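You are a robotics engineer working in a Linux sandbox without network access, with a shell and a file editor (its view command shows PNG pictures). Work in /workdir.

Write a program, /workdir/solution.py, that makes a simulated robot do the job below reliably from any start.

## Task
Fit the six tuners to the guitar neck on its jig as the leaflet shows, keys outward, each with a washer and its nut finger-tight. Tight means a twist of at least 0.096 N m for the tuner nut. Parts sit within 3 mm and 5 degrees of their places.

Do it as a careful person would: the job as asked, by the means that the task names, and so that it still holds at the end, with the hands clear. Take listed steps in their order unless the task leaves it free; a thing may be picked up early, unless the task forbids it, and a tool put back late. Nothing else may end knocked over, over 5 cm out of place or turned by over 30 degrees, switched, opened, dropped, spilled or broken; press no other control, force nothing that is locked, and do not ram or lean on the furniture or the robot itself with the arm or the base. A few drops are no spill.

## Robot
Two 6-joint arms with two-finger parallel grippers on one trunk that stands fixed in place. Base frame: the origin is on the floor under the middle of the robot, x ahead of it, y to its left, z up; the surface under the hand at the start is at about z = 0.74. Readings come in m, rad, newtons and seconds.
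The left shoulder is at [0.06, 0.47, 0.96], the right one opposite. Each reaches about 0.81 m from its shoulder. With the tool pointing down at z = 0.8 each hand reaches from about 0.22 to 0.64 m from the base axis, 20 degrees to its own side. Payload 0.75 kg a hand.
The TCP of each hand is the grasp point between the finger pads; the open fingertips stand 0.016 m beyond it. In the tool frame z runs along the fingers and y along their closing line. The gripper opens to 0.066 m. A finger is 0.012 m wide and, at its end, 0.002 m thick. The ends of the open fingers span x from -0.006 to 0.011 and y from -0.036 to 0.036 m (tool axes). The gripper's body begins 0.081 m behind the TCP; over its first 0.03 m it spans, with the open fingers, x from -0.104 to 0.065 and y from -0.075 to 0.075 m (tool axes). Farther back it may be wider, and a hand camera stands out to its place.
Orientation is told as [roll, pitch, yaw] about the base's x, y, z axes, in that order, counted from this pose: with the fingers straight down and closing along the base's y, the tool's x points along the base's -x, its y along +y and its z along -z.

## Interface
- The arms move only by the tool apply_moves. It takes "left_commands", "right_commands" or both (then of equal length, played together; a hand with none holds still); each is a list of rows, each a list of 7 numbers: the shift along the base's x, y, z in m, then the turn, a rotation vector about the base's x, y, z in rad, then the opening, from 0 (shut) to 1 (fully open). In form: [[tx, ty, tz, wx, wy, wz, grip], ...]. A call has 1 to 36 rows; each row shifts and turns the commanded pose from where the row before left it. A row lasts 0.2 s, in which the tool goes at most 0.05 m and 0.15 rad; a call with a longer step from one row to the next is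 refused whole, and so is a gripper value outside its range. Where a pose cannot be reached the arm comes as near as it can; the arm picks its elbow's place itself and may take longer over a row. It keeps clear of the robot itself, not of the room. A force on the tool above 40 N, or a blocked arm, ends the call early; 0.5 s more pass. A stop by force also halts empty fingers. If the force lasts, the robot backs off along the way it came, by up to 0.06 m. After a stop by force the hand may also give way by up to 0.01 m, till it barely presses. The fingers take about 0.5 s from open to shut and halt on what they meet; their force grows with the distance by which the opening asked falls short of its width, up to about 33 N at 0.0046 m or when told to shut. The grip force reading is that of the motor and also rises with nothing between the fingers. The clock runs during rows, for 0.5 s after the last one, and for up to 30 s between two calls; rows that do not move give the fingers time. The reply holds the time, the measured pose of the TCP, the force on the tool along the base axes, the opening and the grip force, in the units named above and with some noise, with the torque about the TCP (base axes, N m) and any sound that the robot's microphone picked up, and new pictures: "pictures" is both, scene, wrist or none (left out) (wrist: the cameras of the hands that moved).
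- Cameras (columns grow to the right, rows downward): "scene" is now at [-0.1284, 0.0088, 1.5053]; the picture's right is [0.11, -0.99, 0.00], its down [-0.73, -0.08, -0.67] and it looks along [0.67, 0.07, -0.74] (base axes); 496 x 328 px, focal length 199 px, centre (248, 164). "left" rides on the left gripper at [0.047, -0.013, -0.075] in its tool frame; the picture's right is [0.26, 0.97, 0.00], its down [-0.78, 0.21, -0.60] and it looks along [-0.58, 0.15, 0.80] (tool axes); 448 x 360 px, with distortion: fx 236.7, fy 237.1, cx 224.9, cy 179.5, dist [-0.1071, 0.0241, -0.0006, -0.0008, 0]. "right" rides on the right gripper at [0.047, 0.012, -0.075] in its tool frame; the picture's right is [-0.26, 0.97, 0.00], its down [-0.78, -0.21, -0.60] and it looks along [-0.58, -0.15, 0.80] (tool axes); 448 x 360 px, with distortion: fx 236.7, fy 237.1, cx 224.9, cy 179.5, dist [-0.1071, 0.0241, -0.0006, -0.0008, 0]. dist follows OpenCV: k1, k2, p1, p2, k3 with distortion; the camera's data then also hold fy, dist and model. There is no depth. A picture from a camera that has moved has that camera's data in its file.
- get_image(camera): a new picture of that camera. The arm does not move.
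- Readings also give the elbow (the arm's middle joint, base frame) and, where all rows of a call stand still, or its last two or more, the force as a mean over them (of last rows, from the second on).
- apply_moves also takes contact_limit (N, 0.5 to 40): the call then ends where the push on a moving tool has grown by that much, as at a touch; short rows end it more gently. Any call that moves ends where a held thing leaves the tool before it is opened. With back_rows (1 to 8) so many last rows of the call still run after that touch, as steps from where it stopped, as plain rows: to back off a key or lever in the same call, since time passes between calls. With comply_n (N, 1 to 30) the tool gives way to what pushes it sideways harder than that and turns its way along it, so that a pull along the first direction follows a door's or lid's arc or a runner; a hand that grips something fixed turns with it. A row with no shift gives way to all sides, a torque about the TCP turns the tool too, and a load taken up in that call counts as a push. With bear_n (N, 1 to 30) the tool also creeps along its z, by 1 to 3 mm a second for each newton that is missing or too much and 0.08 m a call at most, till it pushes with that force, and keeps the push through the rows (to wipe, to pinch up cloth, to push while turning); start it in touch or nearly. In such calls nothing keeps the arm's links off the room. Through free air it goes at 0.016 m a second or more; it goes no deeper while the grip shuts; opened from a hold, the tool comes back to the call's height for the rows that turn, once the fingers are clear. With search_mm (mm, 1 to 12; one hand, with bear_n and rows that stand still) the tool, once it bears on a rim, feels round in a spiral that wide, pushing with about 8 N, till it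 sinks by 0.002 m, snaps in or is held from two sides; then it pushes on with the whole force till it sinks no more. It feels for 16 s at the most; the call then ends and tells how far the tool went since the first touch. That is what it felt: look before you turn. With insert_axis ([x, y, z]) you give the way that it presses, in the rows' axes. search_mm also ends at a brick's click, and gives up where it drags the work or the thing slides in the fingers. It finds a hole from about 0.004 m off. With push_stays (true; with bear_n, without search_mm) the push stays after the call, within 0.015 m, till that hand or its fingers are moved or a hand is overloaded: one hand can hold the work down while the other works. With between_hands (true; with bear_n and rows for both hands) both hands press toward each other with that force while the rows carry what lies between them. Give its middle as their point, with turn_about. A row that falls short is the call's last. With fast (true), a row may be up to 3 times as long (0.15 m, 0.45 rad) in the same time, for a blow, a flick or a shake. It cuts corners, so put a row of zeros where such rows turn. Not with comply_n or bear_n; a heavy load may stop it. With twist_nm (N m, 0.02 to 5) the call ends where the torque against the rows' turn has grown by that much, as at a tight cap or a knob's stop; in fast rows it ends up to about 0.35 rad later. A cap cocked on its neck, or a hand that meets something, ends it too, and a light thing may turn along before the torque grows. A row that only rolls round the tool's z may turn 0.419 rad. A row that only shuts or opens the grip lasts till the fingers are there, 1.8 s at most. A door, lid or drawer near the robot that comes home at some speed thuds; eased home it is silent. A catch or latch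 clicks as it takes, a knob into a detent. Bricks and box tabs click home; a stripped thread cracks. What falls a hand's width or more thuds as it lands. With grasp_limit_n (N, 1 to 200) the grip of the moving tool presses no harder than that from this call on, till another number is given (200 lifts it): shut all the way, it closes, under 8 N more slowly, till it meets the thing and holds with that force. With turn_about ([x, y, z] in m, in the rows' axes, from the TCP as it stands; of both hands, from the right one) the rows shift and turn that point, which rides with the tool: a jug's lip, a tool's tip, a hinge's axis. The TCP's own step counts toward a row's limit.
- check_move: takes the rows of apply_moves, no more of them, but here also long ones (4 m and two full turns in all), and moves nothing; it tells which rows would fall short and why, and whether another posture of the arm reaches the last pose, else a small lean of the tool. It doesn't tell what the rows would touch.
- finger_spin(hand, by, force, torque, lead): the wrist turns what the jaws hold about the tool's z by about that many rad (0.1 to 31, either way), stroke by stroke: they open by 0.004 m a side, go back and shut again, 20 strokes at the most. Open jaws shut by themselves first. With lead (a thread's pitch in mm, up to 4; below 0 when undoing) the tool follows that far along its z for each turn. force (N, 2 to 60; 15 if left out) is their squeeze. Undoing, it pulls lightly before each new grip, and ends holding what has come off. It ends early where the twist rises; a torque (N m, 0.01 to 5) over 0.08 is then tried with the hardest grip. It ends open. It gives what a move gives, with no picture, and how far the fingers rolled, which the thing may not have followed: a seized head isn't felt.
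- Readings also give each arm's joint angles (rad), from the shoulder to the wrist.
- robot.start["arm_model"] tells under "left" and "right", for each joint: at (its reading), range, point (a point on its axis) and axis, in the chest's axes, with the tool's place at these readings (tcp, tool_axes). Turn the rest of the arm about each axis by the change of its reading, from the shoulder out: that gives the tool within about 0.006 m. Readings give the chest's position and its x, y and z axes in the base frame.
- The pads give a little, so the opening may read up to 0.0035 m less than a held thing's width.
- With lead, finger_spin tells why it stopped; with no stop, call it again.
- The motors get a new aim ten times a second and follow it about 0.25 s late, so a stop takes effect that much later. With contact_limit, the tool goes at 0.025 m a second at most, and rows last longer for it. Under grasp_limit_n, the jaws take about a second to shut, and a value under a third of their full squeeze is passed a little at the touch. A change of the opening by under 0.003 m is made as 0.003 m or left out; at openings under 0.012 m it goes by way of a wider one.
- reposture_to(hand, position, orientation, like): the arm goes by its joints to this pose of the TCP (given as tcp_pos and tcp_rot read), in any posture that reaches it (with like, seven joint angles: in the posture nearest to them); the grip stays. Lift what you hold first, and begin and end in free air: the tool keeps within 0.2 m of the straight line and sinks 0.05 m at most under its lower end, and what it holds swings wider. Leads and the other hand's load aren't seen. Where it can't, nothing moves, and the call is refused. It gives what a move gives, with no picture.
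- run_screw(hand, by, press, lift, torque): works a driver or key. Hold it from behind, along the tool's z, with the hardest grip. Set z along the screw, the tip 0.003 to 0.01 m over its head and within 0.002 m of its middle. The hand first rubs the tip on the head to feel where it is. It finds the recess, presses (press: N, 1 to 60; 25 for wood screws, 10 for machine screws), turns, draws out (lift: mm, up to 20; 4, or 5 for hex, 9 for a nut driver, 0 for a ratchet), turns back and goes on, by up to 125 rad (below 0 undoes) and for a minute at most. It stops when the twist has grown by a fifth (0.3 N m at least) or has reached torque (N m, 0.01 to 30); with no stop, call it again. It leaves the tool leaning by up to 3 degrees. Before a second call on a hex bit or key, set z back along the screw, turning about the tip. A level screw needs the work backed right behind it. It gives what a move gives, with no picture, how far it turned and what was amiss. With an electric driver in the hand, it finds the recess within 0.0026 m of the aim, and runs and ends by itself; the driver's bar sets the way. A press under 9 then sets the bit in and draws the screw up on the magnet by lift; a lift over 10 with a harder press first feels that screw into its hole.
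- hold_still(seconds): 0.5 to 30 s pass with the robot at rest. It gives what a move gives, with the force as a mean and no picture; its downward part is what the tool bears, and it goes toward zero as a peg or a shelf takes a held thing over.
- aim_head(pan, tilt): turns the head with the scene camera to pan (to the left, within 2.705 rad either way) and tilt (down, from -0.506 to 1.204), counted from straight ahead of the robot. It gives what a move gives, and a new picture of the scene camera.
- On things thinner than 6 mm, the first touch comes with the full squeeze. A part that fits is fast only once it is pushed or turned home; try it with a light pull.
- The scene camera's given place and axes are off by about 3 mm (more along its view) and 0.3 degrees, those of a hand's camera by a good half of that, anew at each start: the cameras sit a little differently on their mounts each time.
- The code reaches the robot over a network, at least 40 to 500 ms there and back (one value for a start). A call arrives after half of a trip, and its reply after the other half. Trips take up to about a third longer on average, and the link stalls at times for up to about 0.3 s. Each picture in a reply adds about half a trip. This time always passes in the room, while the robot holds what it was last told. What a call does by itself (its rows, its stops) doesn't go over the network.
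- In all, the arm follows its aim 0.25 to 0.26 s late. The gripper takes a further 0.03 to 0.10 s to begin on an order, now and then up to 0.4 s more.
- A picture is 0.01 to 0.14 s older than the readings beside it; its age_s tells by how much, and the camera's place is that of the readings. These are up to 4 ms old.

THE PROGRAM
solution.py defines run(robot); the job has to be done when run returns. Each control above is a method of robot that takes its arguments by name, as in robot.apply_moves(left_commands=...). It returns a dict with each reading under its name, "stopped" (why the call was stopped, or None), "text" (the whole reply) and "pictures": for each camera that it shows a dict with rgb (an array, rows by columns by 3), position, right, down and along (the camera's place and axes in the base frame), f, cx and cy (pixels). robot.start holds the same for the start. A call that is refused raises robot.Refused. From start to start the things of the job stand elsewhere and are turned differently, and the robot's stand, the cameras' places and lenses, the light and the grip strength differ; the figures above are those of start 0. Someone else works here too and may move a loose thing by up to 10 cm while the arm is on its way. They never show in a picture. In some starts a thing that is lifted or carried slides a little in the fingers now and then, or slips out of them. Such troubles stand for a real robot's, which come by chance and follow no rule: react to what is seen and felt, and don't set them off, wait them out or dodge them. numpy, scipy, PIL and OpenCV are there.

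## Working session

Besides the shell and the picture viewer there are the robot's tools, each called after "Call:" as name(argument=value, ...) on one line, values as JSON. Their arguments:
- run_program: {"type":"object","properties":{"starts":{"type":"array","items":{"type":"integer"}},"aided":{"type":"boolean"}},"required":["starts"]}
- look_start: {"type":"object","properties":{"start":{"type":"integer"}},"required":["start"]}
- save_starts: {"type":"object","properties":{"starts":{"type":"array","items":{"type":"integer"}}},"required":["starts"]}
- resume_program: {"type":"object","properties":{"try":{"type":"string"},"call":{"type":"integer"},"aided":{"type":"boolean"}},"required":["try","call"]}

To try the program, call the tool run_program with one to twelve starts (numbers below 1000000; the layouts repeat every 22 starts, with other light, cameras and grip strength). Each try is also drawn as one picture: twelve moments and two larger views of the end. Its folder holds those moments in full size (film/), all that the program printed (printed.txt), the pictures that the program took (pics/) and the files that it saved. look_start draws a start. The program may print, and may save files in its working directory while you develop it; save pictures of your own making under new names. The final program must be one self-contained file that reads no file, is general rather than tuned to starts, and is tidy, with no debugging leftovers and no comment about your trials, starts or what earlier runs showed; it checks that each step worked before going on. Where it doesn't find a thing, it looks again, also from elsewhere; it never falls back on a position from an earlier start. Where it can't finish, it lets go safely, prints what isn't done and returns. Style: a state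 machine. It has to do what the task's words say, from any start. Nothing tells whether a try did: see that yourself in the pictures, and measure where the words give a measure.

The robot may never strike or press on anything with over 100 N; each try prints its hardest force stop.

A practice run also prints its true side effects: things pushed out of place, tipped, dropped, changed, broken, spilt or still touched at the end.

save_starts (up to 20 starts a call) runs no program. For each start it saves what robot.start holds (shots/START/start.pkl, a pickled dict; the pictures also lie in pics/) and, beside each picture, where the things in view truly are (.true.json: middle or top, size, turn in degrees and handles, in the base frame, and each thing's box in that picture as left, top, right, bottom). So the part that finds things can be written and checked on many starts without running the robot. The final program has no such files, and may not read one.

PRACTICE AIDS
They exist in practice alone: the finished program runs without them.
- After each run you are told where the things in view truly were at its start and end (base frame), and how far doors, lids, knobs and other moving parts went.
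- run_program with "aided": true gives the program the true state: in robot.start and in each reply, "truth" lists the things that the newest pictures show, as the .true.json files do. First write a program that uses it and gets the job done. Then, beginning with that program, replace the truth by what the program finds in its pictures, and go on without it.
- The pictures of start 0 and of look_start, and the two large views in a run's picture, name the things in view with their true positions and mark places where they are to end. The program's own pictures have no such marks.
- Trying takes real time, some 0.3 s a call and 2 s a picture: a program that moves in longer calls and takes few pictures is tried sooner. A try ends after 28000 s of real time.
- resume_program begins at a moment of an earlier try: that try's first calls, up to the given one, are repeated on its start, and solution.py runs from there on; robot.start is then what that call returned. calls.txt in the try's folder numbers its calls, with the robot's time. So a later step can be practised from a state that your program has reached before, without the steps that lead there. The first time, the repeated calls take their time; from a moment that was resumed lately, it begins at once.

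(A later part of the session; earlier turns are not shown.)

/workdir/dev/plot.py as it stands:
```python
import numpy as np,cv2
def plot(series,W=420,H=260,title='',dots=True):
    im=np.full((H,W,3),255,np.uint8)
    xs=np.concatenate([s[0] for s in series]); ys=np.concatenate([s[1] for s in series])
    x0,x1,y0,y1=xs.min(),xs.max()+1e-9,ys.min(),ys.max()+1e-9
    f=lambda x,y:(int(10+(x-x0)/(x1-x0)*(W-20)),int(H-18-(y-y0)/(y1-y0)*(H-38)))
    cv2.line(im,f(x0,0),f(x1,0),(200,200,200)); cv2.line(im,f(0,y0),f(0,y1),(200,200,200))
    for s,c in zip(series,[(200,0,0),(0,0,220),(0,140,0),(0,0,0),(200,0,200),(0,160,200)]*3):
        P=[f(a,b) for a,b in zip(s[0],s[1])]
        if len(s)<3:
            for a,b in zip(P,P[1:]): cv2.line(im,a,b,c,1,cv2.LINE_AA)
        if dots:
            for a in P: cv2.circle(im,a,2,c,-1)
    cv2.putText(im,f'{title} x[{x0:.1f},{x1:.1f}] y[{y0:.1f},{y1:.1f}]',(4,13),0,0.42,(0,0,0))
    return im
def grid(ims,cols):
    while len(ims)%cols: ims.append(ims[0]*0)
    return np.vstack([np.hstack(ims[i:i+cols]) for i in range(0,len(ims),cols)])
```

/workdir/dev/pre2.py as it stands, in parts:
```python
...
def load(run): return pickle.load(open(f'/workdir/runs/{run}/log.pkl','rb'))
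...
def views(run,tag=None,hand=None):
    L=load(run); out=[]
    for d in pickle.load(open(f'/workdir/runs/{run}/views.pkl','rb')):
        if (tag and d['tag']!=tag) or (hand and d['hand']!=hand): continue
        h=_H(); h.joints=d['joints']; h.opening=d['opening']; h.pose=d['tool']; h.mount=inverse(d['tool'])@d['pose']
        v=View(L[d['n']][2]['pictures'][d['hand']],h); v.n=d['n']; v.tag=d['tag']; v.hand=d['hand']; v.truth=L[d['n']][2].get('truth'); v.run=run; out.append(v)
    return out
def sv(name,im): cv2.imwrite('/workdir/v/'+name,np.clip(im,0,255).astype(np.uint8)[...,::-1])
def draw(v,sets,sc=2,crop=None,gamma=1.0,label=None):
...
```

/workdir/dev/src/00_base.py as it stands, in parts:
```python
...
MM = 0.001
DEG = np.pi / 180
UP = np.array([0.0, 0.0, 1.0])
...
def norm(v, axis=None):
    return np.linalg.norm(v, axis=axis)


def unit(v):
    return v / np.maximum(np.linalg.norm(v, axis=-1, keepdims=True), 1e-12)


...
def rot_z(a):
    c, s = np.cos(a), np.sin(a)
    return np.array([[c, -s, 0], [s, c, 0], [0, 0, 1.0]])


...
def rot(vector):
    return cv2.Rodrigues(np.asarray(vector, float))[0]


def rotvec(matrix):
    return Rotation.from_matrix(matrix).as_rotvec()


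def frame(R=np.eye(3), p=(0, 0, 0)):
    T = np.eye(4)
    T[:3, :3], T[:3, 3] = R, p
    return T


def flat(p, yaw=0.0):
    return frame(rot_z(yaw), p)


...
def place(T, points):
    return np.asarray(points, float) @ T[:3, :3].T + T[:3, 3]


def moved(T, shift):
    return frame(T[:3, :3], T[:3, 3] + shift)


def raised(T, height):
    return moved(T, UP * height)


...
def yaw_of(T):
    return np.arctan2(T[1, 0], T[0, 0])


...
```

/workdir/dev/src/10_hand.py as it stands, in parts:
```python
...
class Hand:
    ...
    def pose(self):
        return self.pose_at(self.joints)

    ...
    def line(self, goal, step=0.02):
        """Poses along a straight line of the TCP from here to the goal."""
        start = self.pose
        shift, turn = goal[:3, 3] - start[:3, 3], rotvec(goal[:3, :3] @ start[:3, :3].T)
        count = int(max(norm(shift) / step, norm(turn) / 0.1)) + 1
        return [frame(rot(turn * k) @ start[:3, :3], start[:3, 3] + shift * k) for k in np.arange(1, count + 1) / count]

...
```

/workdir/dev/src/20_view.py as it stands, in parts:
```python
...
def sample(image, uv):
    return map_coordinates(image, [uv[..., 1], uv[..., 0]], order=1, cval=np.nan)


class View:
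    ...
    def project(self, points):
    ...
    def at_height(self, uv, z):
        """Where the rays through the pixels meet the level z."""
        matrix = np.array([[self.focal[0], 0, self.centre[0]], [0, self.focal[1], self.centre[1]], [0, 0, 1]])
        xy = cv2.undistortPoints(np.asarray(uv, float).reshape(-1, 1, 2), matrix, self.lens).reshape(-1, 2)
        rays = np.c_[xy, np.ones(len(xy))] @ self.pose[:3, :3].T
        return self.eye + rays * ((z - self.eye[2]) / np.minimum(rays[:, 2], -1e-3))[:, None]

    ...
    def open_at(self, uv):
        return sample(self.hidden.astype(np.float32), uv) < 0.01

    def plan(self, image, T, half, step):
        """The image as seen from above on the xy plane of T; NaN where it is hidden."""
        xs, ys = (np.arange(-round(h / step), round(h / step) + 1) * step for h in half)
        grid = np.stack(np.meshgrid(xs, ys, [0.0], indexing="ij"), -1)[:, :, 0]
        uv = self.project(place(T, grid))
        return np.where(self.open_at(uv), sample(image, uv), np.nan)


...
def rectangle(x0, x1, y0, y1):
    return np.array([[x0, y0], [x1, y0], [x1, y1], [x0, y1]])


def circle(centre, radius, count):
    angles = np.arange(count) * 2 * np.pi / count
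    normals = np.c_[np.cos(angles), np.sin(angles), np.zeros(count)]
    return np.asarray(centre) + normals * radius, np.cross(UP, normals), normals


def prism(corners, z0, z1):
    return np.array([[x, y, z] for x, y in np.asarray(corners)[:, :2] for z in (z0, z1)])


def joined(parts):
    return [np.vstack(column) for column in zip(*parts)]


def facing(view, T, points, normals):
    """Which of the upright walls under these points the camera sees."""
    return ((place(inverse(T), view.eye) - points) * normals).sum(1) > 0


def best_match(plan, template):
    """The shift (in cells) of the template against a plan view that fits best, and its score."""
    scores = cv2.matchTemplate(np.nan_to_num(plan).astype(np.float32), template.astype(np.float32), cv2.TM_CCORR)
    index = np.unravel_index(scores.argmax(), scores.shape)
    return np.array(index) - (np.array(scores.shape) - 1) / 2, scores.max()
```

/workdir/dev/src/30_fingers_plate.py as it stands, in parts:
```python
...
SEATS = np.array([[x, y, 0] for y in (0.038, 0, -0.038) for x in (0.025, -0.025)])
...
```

View /workdir/v/t.png

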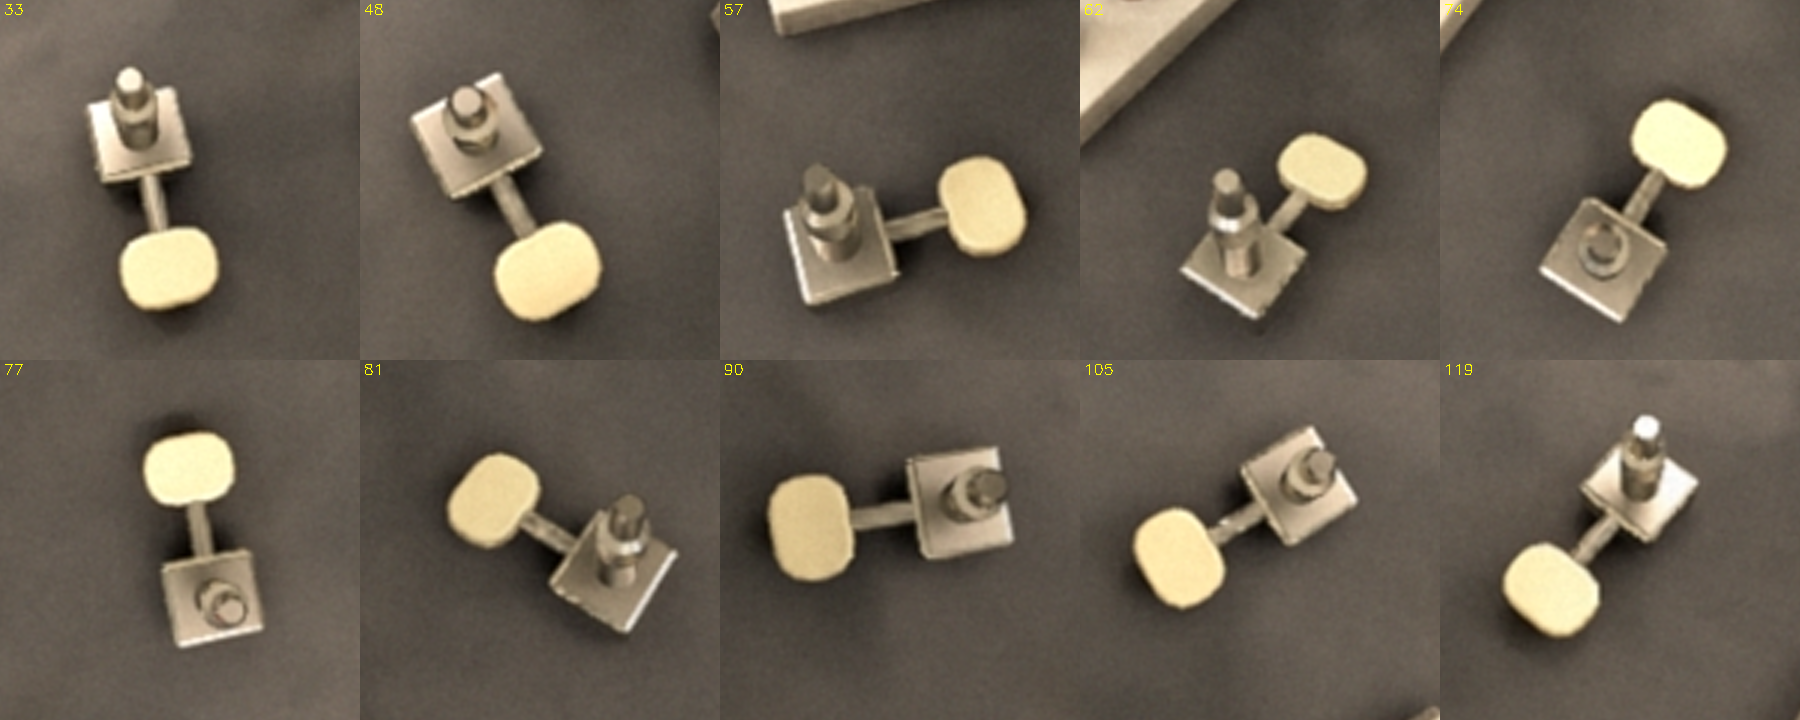

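```bash
cd /workdir/dev; cat > geo.py <<'E'
from pre2 import *
def ring(r,z,n=24,c=(0,0)):
    a=np.arange(n)*2*np.pi/n; return np.c_[c[0]+r*np.cos(a),c[1]+r*np.sin(a),np.full(n,z)]
def cyl(r,z0,z1,c=(0,0)): return np.vstack([ring(r,z0,c=c),ring(r,z1,c=c)])
def contour(view,T,solids,spacing=2.0):
    """(solid idx,i,j,k) for the outer silhouette"""
    uvs=[view.project(place(T,s)).astype(np.float32) for s in solids]
    hulls=[cv2.convexHull(u,returnPoints=False)[:,0] for u in uvs]; out=[]
    for n,(u,h) in enumerate(zip(uvs,hulls)):
        c=u[h].mean(0); acc=0
        for i,j in zip(h,np.roll(h,-1)):
            L=norm(u[j]-u[i]); m=int((acc+L)/spacing); acc=acc+L-m*spacing
            for k in (np.arange(m)+.5)/max(m,1):
                p=u[i]+(u[j]-u[i])*k
                if any(o!=n and cv2.pointPolygonTest(uvs[o][hulls[o]],(float(p[0]),float(p[1])),True)>-2 for o in range(len(solids))): continue
                t=unit(u[j]-u[i]); a=np.array([t[1],-t[0]]); a*=np.sign(a@(c-p))
                out.append((n,i,j,k,*p,*a))
    return np.array(out)
def search(img,uv,across,radius,step):
    offsets=np.arange(-radius-1.5,radius+1.51,0.5)
    profile=sample(img,uv[:,None]+across[:,None]*offsets[:,None])
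    rise=np.nan_to_num(profile[:,4:]-profile[:,:-4],nan=-999)
    best=np.clip(rise.argmax(1),1,rise.shape[1]-2)
    b,p,a=(rise[np.arange(len(rise)),best+k] for k in(-1,0,1))
    off=offsets[best+2]+0.25*(b-a)/np.minimum(b-2*p+a,-1e-6)
    good=(p>step)&(p>=np.maximum(a,b))&(np.minimum(a,b)>-900)
    return good,uv+across*np.where(good,off,0)[:,None]
def fitdims(V,model,P0,sig,T0,img=lambda v:v.grey,step=12,radii=(6,4,3,2,1.5,1.5),pv=(0.4*MM,0.15*DEG),Ts=None):
    names=list(P0); x0=np.array([P0[k] for k in names],float); s=np.array([sig.get(k,3) for k in names],float); n=len(names)
    x=np.zeros(n+3+6*len(V)); pr=np.r_[s,10*MM,10*MM,0.2,np.tile([pv[0]]*3+[pv[1]]*3,len(V))]
    def T(x,i):
        A=moved(T0,[x[n],x[n+1],0])@flat((0,0,0),x[n+2]); d=x[n+3+6*i:n+9+6*i]; return frame(rot(d[3:])@A[:3,:3],A[:3,3]+d[:3])
    for r in radii:
        M=model(dict(zip(names,x0+x[:n]))); D=[]
        for i,v in enumerate(V):
            C=contour(v,T(x,i),M); g,h=search(img(v),C[:,4:6],C[:,6:8],r,step); g&=v.open_at(h); D.append((C[g],h[g]))
        def f(x):
            M=model(dict(zip(names,x0+x[:n]))); st=np.cumsum([0]+[len(m) for m in M]); A=np.vstack(M); o=[]
            for i,(v,(C,h)) in enumerate(zip(V,D)):
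                b=st[C[:,0].astype(int)]; p=A[b+C[:,1].astype(int)]*(1-C[:,3:4])+A[b+C[:,2].astype(int)]*C[:,3:4]
                o.append(((v.project(place(T(x,i),p))-h)*C[:,6:8]).sum(1)/max(0.4,r/4))
            return np.concatenate(o+[x/pr])
        sol=least_squares(f,x,x_scale=pr,loss='cauchy',max_nfev=15); x=sol.x
    sd=np.sqrt(np.diag(np.linalg.inv(sol.jac.T@sol.jac)))
    print({k:(round(a,2),round(b,2)) for k,a,b in zip(names,x0+x[:n],sd)}); print('rms px',np.median(abs(sol.fun))*0.4,'pose',T(x,0)[:3,3]*1e3,yaw_of(T(x,0))/DEG)
    print('view shifts',(x[n+3:].reshape(-1,6)[:,:3]*1e3).std(0),(x[n+3:].reshape(-1,6)[:,:3]*1e3).mean(0))
    return dict(zip(names,x0+x[:n])),[T(x,i) for i in range(len(V))]
def cpts(v,T,M):
    C=contour(v,T,M); return place(T,np.array([M[int(c[0])][int(c[1])]*(1-c[3])+M[int(c[0])][int(c[2])]*c[3] for c in C]))
E
cat > c2.py <<'E'
from geo import *
V=views('011_start7','tuner')
def model(p):
    a=np.arange(32)*2*np.pi/32; e=2/p['ke']
    key=np.c_[p['kx']+p['ka']*np.sign(np.cos(a))*abs(np.cos(a))**e,p['kb']*np.sign(np.sin(a))*abs(np.sin(a))**e]
    sh=np.array([[x,p['sr']*np.cos(t),p['kz']+p['sr']*np.sin(t)] for x in(9,p['kx']-p['ka']+1) for t in a[::2]])
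    return [m*MM for m in [prism(rectangle(-p['bx'],p['bx2'],-p['by'],p['by']),0,p['bh']),cyl(p['r1'],p['bh'],p['h1']),cyl(p['r2'],p['h1'],p['h2']),sh,prism(key,p['kz']-p['kt'],p['kz']+p['kt'])]]
P0=dict(bx=10,bx2=10,by=11,bh=10,r1=5,h1=33,r2=3,h2=43,kx=31,ka=8,kb=10,ke=3,kz=6,kt=2,sr=2)
# rough start from key blob
v=V[7]; m=(v.red>170)&(v.blue<0.8*v.red); n,l,st,c=cv2.connectedComponentsWithStats(m.astype(np.uint8)); P=v.at_height(c[1:],0.748); k=P[np.argmin(norm(P-[0.401,-0.385,0.748],1)+(st[1:,4]<300))]; print(k)
best=None
for yaw in np.arange(0,360,5)*DEG:
    T=flat([*(k[:2]-0.031*np.array([np.cos(yaw),np.sin(yaw)])),0.74],yaw); s=np.mean(sample(v.grey,v.project(place(T,np.array([[x,y,10] for x in(-9,0,9) for y in(-9,9)])*MM))))
    if best is None or s>best[0]: best=(s,T)
P,Ts=fitdims(V,model,P0,dict(ke=1,r1=1,r2=1,sr=1),best[1])
sv('t.png',grid([draw(v,[cpts(v,T,model(P))],4,(T[:3,3]+T[:3,0]*0.012+UP*0.018,50)) for v,T in list(zip(V,Ts))[0:8:2]]+[],4))
E
python3 c2.py
```

```text
[ 0.42 -0.39  0.75]
{'bx': (np.float64(10.0), np.float64(0.1)), 'bx2': (np.float64(10.49), np.float64(0.1)), 'by': (np.float64(10.89), np.float64(0.06)), 'bh': (np.float64(1.86), np.float64(0.4)), 'r1': (np.float64(5.1), np.float64(0.14)), 'h1': (np.float64(25.13), np.float64(0.65)), 'r2': (np.float64(2.32), np.float64(0.14)), 'h2': (np.float64(36.25), np.float64(0.43)), 'kx': (np.float64(32.91), np.float64(0.13)), 'ka': (np.float64(8.71), np.float64(0.05)), 'kb': (np.float64(11.14), np.float64(0.05)), 'ke': (np.float64(2.76), np.float64(0.05)), 'kz': (np.float64(-0.81), np.float64(0.3)), 'kt': (np.float64(1.24), np.float64(0.17)), 'sr': (np.float64(2.3), np.float64(0.03))}
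rms px 0.132768039066049 pose [ 381.98 -388.41  739.35] -7.4625589522943665
view shifts [2.11 1.85 0.56] [0.66 0.16 0.07]
```

View /workdir/v/t.png

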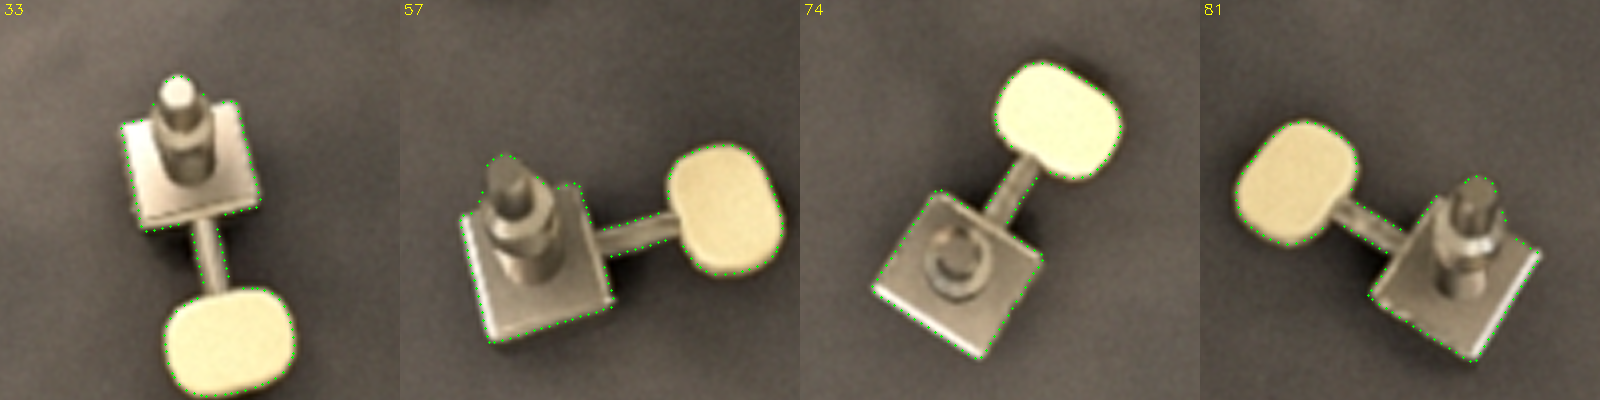

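```bash
cd /workdir/dev; cat > c3.py <<'E'
from pre2 import *
V=views('011_start7','tray')
ims=[draw(v,[],2,(np.array([0.445,-0.258,0.755]),125)) for v in V[:6:2]]
V=views('011_start7','head')
ims+=[draw(v,[],2,(np.array([0.26,0.08,0.755]),125)) for v in V[:6:2]]
sv('t.png',grid(ims,3))
E
python3 c3.py
```

```text
(no output)
```

View /workdir/v/t.png

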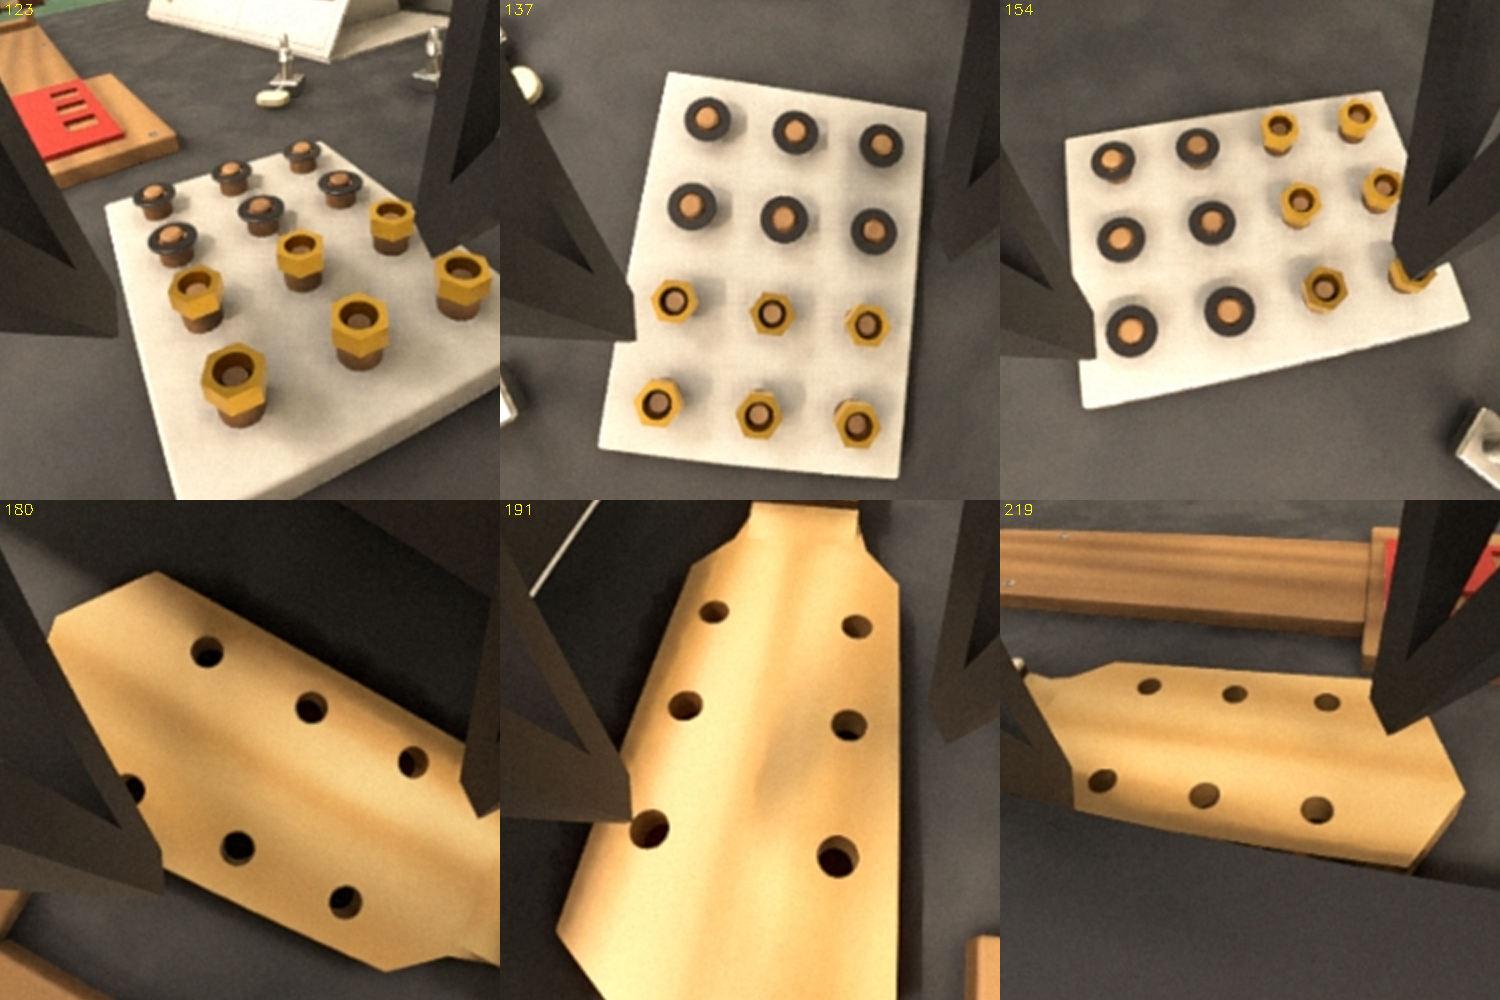

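```bash
cd /workdir/dev; cat >> geo.py <<'E'
def polyn(c,z,n,trim=0.1):
    c=np.c_[np.asarray(c,float),np.full(len(c),z)]; P=[];Tn=[]
    for a,b in zip(c,np.roll(c,-1,0)):
        P.append(a+(b-a)*np.linspace(trim,1-trim,n)[:,None]); Tn.append(np.tile(unit(b-a),(n,1)))
    Tn=np.vstack(Tn); return np.vstack(P),Tn,np.cross(Tn,UP)
def fitedges(V,model,P0,sig,Ts,radii=(5,3,2,1.5),pv=(20*MM,5*DEG)):
    """model(p)->list of (imgfn,step,(points,tangents,normals towards bright),selector(view,T,points,normals))"""
    names=list(P0); x0=np.array([P0[k] for k in names],float); s=np.array([sig.get(k,3) for k in names],float); n=len(names)
    x=np.zeros(n+6*len(V)); pr=np.r_[s,np.tile([pv[0]]*3+[pv[1]]*3,len(V))]
    def T(x,i):
        A=Ts[i]; d=x[n+6*i:n+6+6*i]; return frame(rot(d[3:])@A[:3,:3],A[:3,3]+d[:3])
    for r in radii:
        M=model(dict(zip(names,x0+x[:n]))); D=[]
        for i,v in enumerate(V):
            A=T(x,i); G=[];H=[];AC=[]
            for img,step,(p,t,nn),sel in M:
                uv=v.project(place(A,p)); al=unit(v.project(place(A,p+t*1e-4))-uv); ac=al[:,::-1]*[1,-1]; ac*=np.sign(((v.project(place(A,p+nn*1e-4))-uv)*ac).sum(1))[:,None]
                g,h=search(img(v),uv,ac,r,step); g&=v.open_at(h)
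                if sel: g&=sel(v,A,p,nn)
                G.append(g);H.append(h);AC.append(ac)
            G=np.concatenate(G); D.append((G,np.vstack(H)[G],np.vstack(AC)[G]))
        def f(x):
            A=np.vstack([m[2][0] for m in model(dict(zip(names,x0+x[:n])))])
            return np.concatenate([((v.project(place(T(x,i),A[g]))-h)*ac).sum(1)/max(0.4,r/4) for i,(v,(g,h,ac)) in enumerate(zip(V,D))]+[x/pr])
        sol=least_squares(f,x,x_scale=pr,loss='cauchy',max_nfev=15); x=sol.x
    sd=np.sqrt(np.diag(np.linalg.inv(sol.jac.T@sol.jac)))
    print(', '.join('%s %.2f(%.2f)'%(k,a,b) for k,a,b in zip(names,x0+x[:n],sd))); print('med px',np.median(abs(sol.fun))*0.4,[int(d[0].sum()) for d in D])
    P=dict(zip(names,x0+x[:n])); A=np.vstack([m[2][0] for m in model(P)])
    out=[T(x,i) for i in range(len(V))]
    for t in out: print('  ',t[:3,3]*1e3,rotvec(rot_z(-yaw_of(t))@t[:3,:3])/DEG,round(yaw_of(t)/DEG,2))
    return P,out,[place(t,A[d[0]]) for t,d in zip(out,D)]
def neg(e): return e[0],e[1],-e[2]
def away(v,T,p,n): return ~facing(v,T,p,n)
def toward(v,T,p,n): return facing(v,T,p,n)
E
cat > c4.py <<'E'
from geo import *
V=views('011_start7','tray')
PEG=np.array([[x,y] for x in(-51,-17,17,51) for y in(-34,0,34)])*MM
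hexa=lambda af: np.array([[np.sin(a),-np.cos(a)] for a in np.arange(6)*np.pi/3])*af/np.sqrt(3)
def model(p):
    p={k:v*MM for k,v in p.items()}
    return [(lambda v:v.grey,25,neg(polyn(rectangle(-p['bx'],p['bx2'],-p['by'],p['by']),p['bz'],14)),toward),
      (lambda v:v.grey,25,joined([circle([*c,0.0216],p['wr'],24) for c in PEG[:6]]),away),
      (lambda v:v.blue,25,joined([polyn(hexa(p['af'])+c,p['nz'],3,0.25) for c in PEG[6:]]),away),
      (lambda v:v.red,15,joined([circle([*c,p['nz']],p['nr'],12) for c in PEG[6:]]),toward),
      (lambda v:v.red,25,neg(joined([circle([*c,p['pz']],p['pr'],12) for c in PEG[:6]])),toward)]
P0=dict(bx=68,bx2=68,by=51,bz=12,wr=9,af=14,nz=26,nr=5,pz=23,pr=4.5)
Ts=[]
for v in V:
    best=None
    for dz in(-8,-4,0):
        T=flat([0.445,-0.258,0.74+dz*MM],-97*DEG)
        g=np.stack(np.meshgrid(np.arange(-64,65),np.arange(-47,48),indexing='ij'),-1)*MM; tp=np.zeros(g.shape[:2])
        for c in PEG[:6]: tp[norm(g-c,2)<0.009]=-1
        for c in PEG[6:]: tp[norm(g-c,2)<0.008]=-1
        tp-=tp.mean(); pl=v.plan(v.blue,raised(T,0.022),(0.085,0.068),MM); s,sc=best_match(pl-np.nanmean(pl),tp)
        if best is None or sc>best[0]: best=(sc,T@flat([*s*MM,0]))
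    Ts.append(best[1])
P,Ts,pts=fitedges(V,model,P0,{},Ts,radii=(8,6,4,3,2,1.5))
pickle.dump(Ts,open('/tmp/tray.pkl','wb'))
sv('t.png',grid([draw(v,[q],2,(T[:3,3]+UP*0.015,110)) for v,T,q in list(zip(V,Ts,pts))[0:6:2]],3))
E
python3 c4.py
```

```text
bx 72.47(0.06), bx2 72.52(0.12), by 55.02(0.06), bz 11.80(0.13), wr 8.87(0.02), af 14.06(0.06), nz 26.85(0.11), nr 4.90(0.03), pz 22.95(0.12), pr 3.89(0.04)
med px 0.09372798504389532 [191, 232, 264, 187, 211, 213, 207, 244]
   [ 454.55 -263.48  740.32] [-0.12  0.23  0.  ] -96.93
   [ 455.36 -264.31  740.19] [ 0.02  0.1  -0.  ] -96.99
   [ 455.37 -264.05  739.93] [-0.06  0.16  0.  ] -96.97
   [ 455.18 -263.7   740.08] [ 0.03  0.05 -0.  ] -96.96
   [ 455.51 -264.04  740.35] [ 0.05 -0.06  0.  ] -97.01
   [ 455.64 -264.24  740.24] [-0.01 -0.04 -0.  ] -97.01
   [ 455.43 -264.2   740.3 ] [-0.1   0.01  0.  ] -97.01
   [ 455.56 -264.26  739.84] [-0.05  0.02  0.  ] -96.94
```

View /workdir/v/t.png

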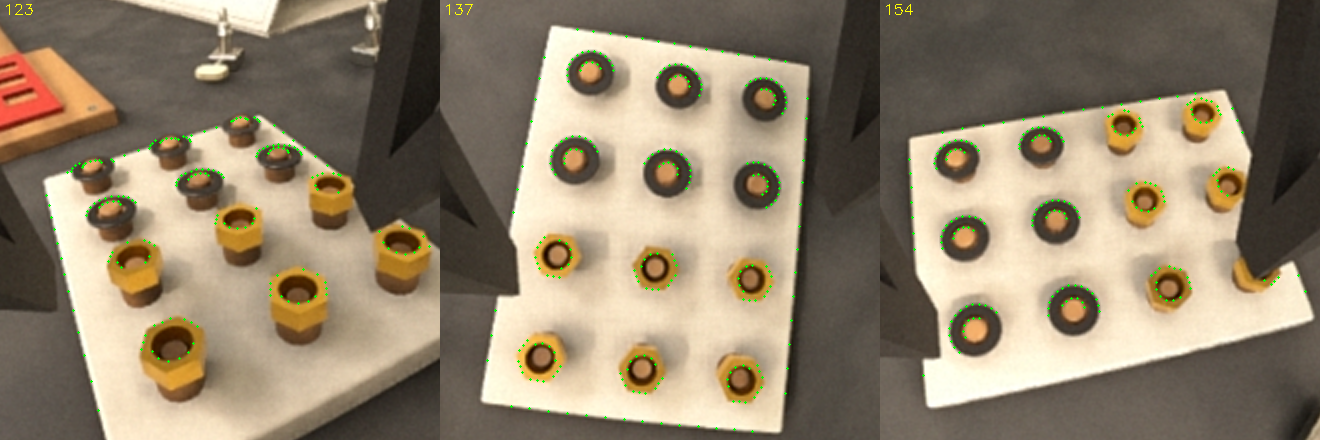

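```bash
cd /workdir/dev; cat > c2.py <<'E'
from geo import *
V=views('011_start7','tuner')
def model(p):
    a=np.arange(32)*2*np.pi/32; e=2/p['ke']
    key=np.c_[p['kx']+p['ka']*np.sign(np.cos(a))*abs(np.cos(a))**e,p['kb']*np.sign(np.sin(a))*abs(np.sin(a))**e]
    sh=np.array([[x,p['sr']*np.cos(t),p['kz']+p['sr']*np.sin(t)] for x in(9,p['kx']-p['ka']+1) for t in a[::2]])
    return [m*MM for m in [prism(rectangle(-p['bx'],p['bx2'],-p['by'],p['by']),0,p['bh']),cyl(p['r1'],p['bh'],p['h1']),cyl(p['r2'],p['h1'],p['h2']),sh,prism(key,p['kz']-p['kt'],p['kz']+p['kt'])]]
P=dict(bx=10,bx2=10,by=11,bh=10,r1=5,h1=33,r2=3,h2=43,kx=31,ka=8,kb=10.5,ke=2.8,kz=6,kt=2,sr=2)
T0=flat([0.3835,-0.3885,0.74],-7.4*DEG)
for it in range(2):
    P,Ts=fitdims(V,model,P,dict(ke=1,r1=1,r2=1,sr=1),T0,radii=(8,6,4,3,2,1.5,1.5),pv=(0.5*MM,0.05*DEG)); 
    T0=flat([*np.median([T[:2,3] for T in Ts],0),0.74],np.median([yaw_of(T) for T in Ts]))
for T in Ts: print(T[:3,3]*1e3,yaw_of(T)/DEG)
sv('t.png',grid([draw(v,[cpts(v,T,model(P))],3,(T[:3,3]+T[:3,0]*0.012+UP*0.018,50)) for v,T in list(zip(V,Ts))]+[],5))
E
sed -i "s/print({k:(round(a,2),round(b,2)) for k,a,b in zip(names,x0+x\[:n\],sd)})/print(', '.join('%s %.2f(%.2f)'%(k,a,b) for k,a,b in zip(names,x0+x[:n],sd)))/" geo.py; python3 c2.py
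```

```text
bx 9.99(0.10), bx2 10.49(0.10), by 10.88(0.06), bh 1.89(0.42), r1 5.07(0.15), h1 25.16(0.67), r2 2.31(0.14), h2 36.23(0.42), kx 32.88(0.13), ka 8.70(0.05), kb 11.12(0.05), ke 2.76(0.05), kz -0.68(0.27), kt 1.29(0.17), sr 2.30(0.03)
rms px 0.13681324770667688 pose [ 382.03 -388.42  739.47] -7.458984746054431
view shifts [2.08 1.84 0.54] [0.62 0.14 0.12]
bx 9.99(0.10), bx2 10.50(0.10), by 10.88(0.06), bh 1.85(0.41), r1 5.08(0.15), h1 25.07(0.66), r2 2.31(0.14), h2 36.22(0.41), kx 32.89(0.12), ka 8.70(0.05), kb 11.13(0.05), ke 2.76(0.05), kz -0.68(0.27), kt 1.26(0.17), sr 2.30(0.03)
rms px 0.13516162343789428 pose [ 382.03 -388.42  739.51] -7.458131461045957
view shifts [2.09 1.85 0.54] [0.62 0.14 0.12]
[ 382.03 -388.42  739.51] -7.458131461045957
[ 383.92 -388.86  740.35] -7.452515545399999
[ 385.42 -385.73  741.17] -7.434129394346507
[ 389.34 -385.62  740.41] -7.456361778140475
[ 386.23 -388.36  740.49] -7.4602057766036936
[ 384.4  -389.49  739.47] -7.474376430820236
[ 386.25 -391.9   740.43] -7.477979483000496
[ 384.06 -388.96  740.19] -7.4515370354878
[ 383.9  -388.96  739.8 ] -7.462397362136569
[ 381.9  -390.83  739.41] -7.444897990912036
```

```bash
cd /workdir/dev; sed -i "s/p\['by'\]),0,p\['bh'\])/p['by']),p['bh']-1,p['bh'])/; s/range(2)/range(1)/; s/0.3835,-0.3885/0.3855,-0.3885/" c2.py; python3 c2.py; cat > c5.py <<'E'
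from pre2 import *
ims=[]
for v in views('011_start7'):
    for t in v.truth or []:
        if t['name']=='tuner':
            c=np.array(t['centre'])+[0,-0.005,0]; d=c-v.eye; uv=v.project(c)
            if 40<uv[0]<400 and 40<uv[1]<320 and v.open_at(uv[None])[0] and d@v.pose[:3,2]>0: ims.append((norm(d)/ (norm(d[:2])/norm(d))**3,v,c))
ims.sort(key=lambda a:a[0])
sv('t.png',grid([draw(v,[],5,(c,32),gamma=0.7) for _,v,c in ims[:5]],5))
E
python3 c5.py
```

```text
bx 9.43(0.08), bx2 9.93(0.09), by 10.27(0.05), bh 11.16(0.66), r1 4.80(0.13), h1 33.22(0.78), r2 2.19(0.13), h2 43.74(0.61), kx 30.93(0.15), ka 8.18(0.06), kb 10.46(0.06), ke 2.76(0.05), kz 9.07(0.67), kt 1.16(0.15), sr 2.17(0.03)
rms px 0.1292737222131549 pose [ 385.21 -389.01  739.79] -7.460813392787693
view shifts [0.2  0.24 0.22] [-0.01 -0.04  0.03]
[ 385.21 -389.01  739.79] -7.460813392787693
[ 385.38 -389.41  739.95] -7.454555145647668
[ 385.22 -389.    740.33] -7.428307688273623
[ 385.55 -388.84  740.11] -7.453929443302058
[ 385.52 -388.71  740.48] -7.462934457296054
[ 385.5  -388.69  740.11] -7.471874670049576
[ 385.69 -388.76  739.92] -7.483153238040013
[ 385.74 -388.73  739.92] -7.450008639106425
[ 385.61 -388.8   740.01] -7.460374497966123
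[ 385.13 -389.33  739.71] -7.445873482696418
```

View /workdir/v/t.png

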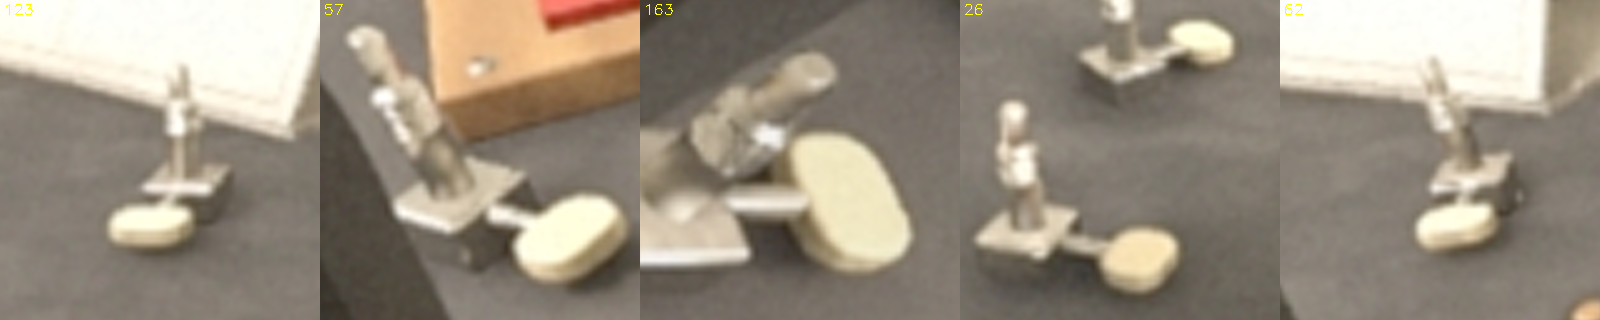

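```bash
cd /workdir/dev; cat > c6.py <<'E'
from pre2 import *
ims=[draw(v,[],1) for v in views('011_start7','mid')[:3]+views('011_start7','heel')[0:5:2]+views('011_start7','rest')[0:5:2]]
sv('t.png',grid(ims,3))
E
python3 c6.py
```

```text
(no output)
```

View /workdir/v/t.png

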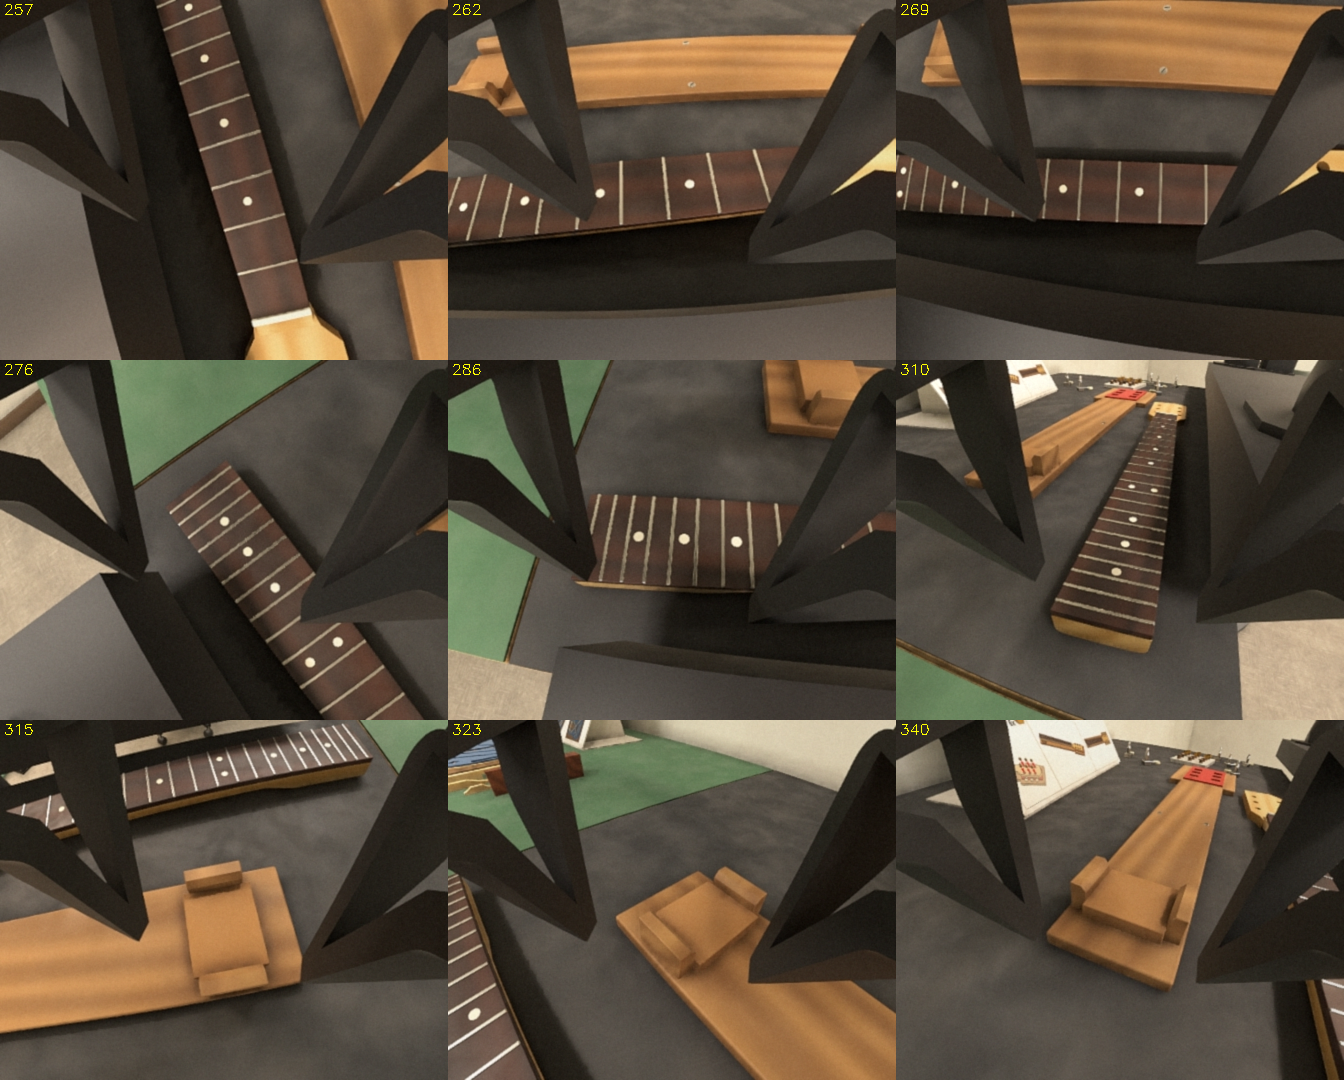

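```bash
cd /workdir/dev; cat > c7.py <<'E'
from geo import *
V=views('011_start7','head')
def model(p):
    p={k:v*MM for k,v in p.items()}
    H=np.array([[x,y] for y in(p['hy'],0,-0.038) for x in(p['hx'],-p['hx'])])
    out=np.array([[0,-p['tip']],[p['w0'],-p['y0']],[p['w1'],p['y1']],[p['w2'],p['y2']],[-p['w2'],p['y2']],[-p['w1'],p['y1']],[-p['w0'],-p['y0']]])
    e=polyn(out,0,10); k=np.r_[0:30,40:70]
    return [(lambda v:v.red,25,neg([a[k] for a in e]),away),(lambda v:v.red,25,joined([circle([*c,0],p['hr'],20) for c in H]),None)]
P0=dict(hx=25,hy=38,hr=5.3,tip=85,w0=41,y0=70,w1=38,y1=58,w2=24,y2=78)
Ts=[]
for v in V:
    best=None
    for dz in(-3,0,3):
        T=flat([0.26,0.09,0.754+dz*MM],3*DEG)
        g=np.stack(np.meshgrid(np.arange(-34,35),np.arange(-50,51),indexing='ij'),-1)*MM; tp=np.zeros(g.shape[:2])
        for c in SEATS: r=norm(g-c[:2],2); tp[r<0.008]=1; tp[r<0.0053]=-1.2
        pl=v.plan(v.red,T,(0.06,0.076),MM); s,sc=best_match(np.nan_to_num(pl,nan=150),tp)
        if best is None or sc>best[0]: best=(sc,T@flat([*s*MM,0]))
    Ts.append(best[1])
P,Ts,pts=fitedges(V,model,P0,dict(tip=10,y0=10,y1=10,y2=10),Ts,radii=(10,8,6,4,3,2,1.5))
pickle.dump(Ts,open('/tmp/head.pkl','wb'))
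N=flat(np.median([T[:3,3] for T in Ts],0),np.median([yaw_of(T) for T in Ts]))
def mosaic(V,T,half,step):
    return np.nan_to_num(np.stack([np.nanmedian([v.plan(c,T,half,step) for v in V for c in [v.rgb[...,k]]],0) for k in range(3)],-1))
import warnings; warnings.simplefilter('ignore')
def ticks(im,half,step,c):
    im=np.ascontiguousarray(im.astype(np.uint8))
    for y in range(-200,700,10):
        u=int(round((y*MM-c+half[1])/step)); cv2.line(im,(u,0),(u,12 if y%50==0 else 5),(0,255,255))
        if y%50==0: cv2.putText(im,str(y),(u+2,22),0,0.4,(0,255,255))
    for x in range(-50,51,10):
        u=int(round((x*MM+half[0])/step)); cv2.line(im,(0,u),(12 if x==0 else 5,u),(0,255,255))
    return im
half=(0.055,0.325); st=0.4*MM
pl=pickle.load(open('/workdir/runs/011_start7/plate.pkl','rb'))
A=ticks(mosaic(V,N@flat([0,0.225,0]),half,st),half,st,0.225)
B=ticks(mosaic(views('011_start7','mid')[:1]+views('011_start7','heel')[:2],N@flat([0,0.225,0.767-N[2,3]]),half,st),half,st,0.225)
C=ticks(mosaic(views('011_start7','rest')[:1],pl@flat([0,0.225,0.01]),half,st),half,st,0.225)
sv('t.png',np.vstack([A,B,C])); pickle.dump(N,open('/tmp/neck.pkl','wb'))
E
python3 c7.py
```

```text
hx 25.05(0.03), hy 38.07(0.07), hr 5.22(0.01), tip 85.00(10.00), w0 41.17(0.25), y0 70.00(9.98), w1 38.93(0.32), y1 58.14(9.99), w2 24.00(3.00), y2 78.00(10.00)
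med px 0.07287031012998403 [107, 100, 119, 120, 129, 115, 120, 120]
   [263.04  91.23 755.05] [-0.13 -0.08 -0.  ] 2.58
   [262.69  91.43 755.16] [-0.24 -0.03 -0.  ] 2.57
   [262.28  91.7  755.23] [-0.18 -0.26 -0.  ] 2.53
   [262.74  91.81 755.11] [-0.05 -0.07 -0.  ] 2.58
   [262.75  91.82 755.26] [-0.09 -0.14 -0.  ] 2.44
   [262.56  91.39 755.18] [-0.22 -0.36 -0.  ] 2.56
   [262.64  91.51 755.09] [-0.31 -0.47 -0.  ] 2.6
   [262.8   91.38 755.17] [ 0.18 -0.35  0.  ] 2.57
```

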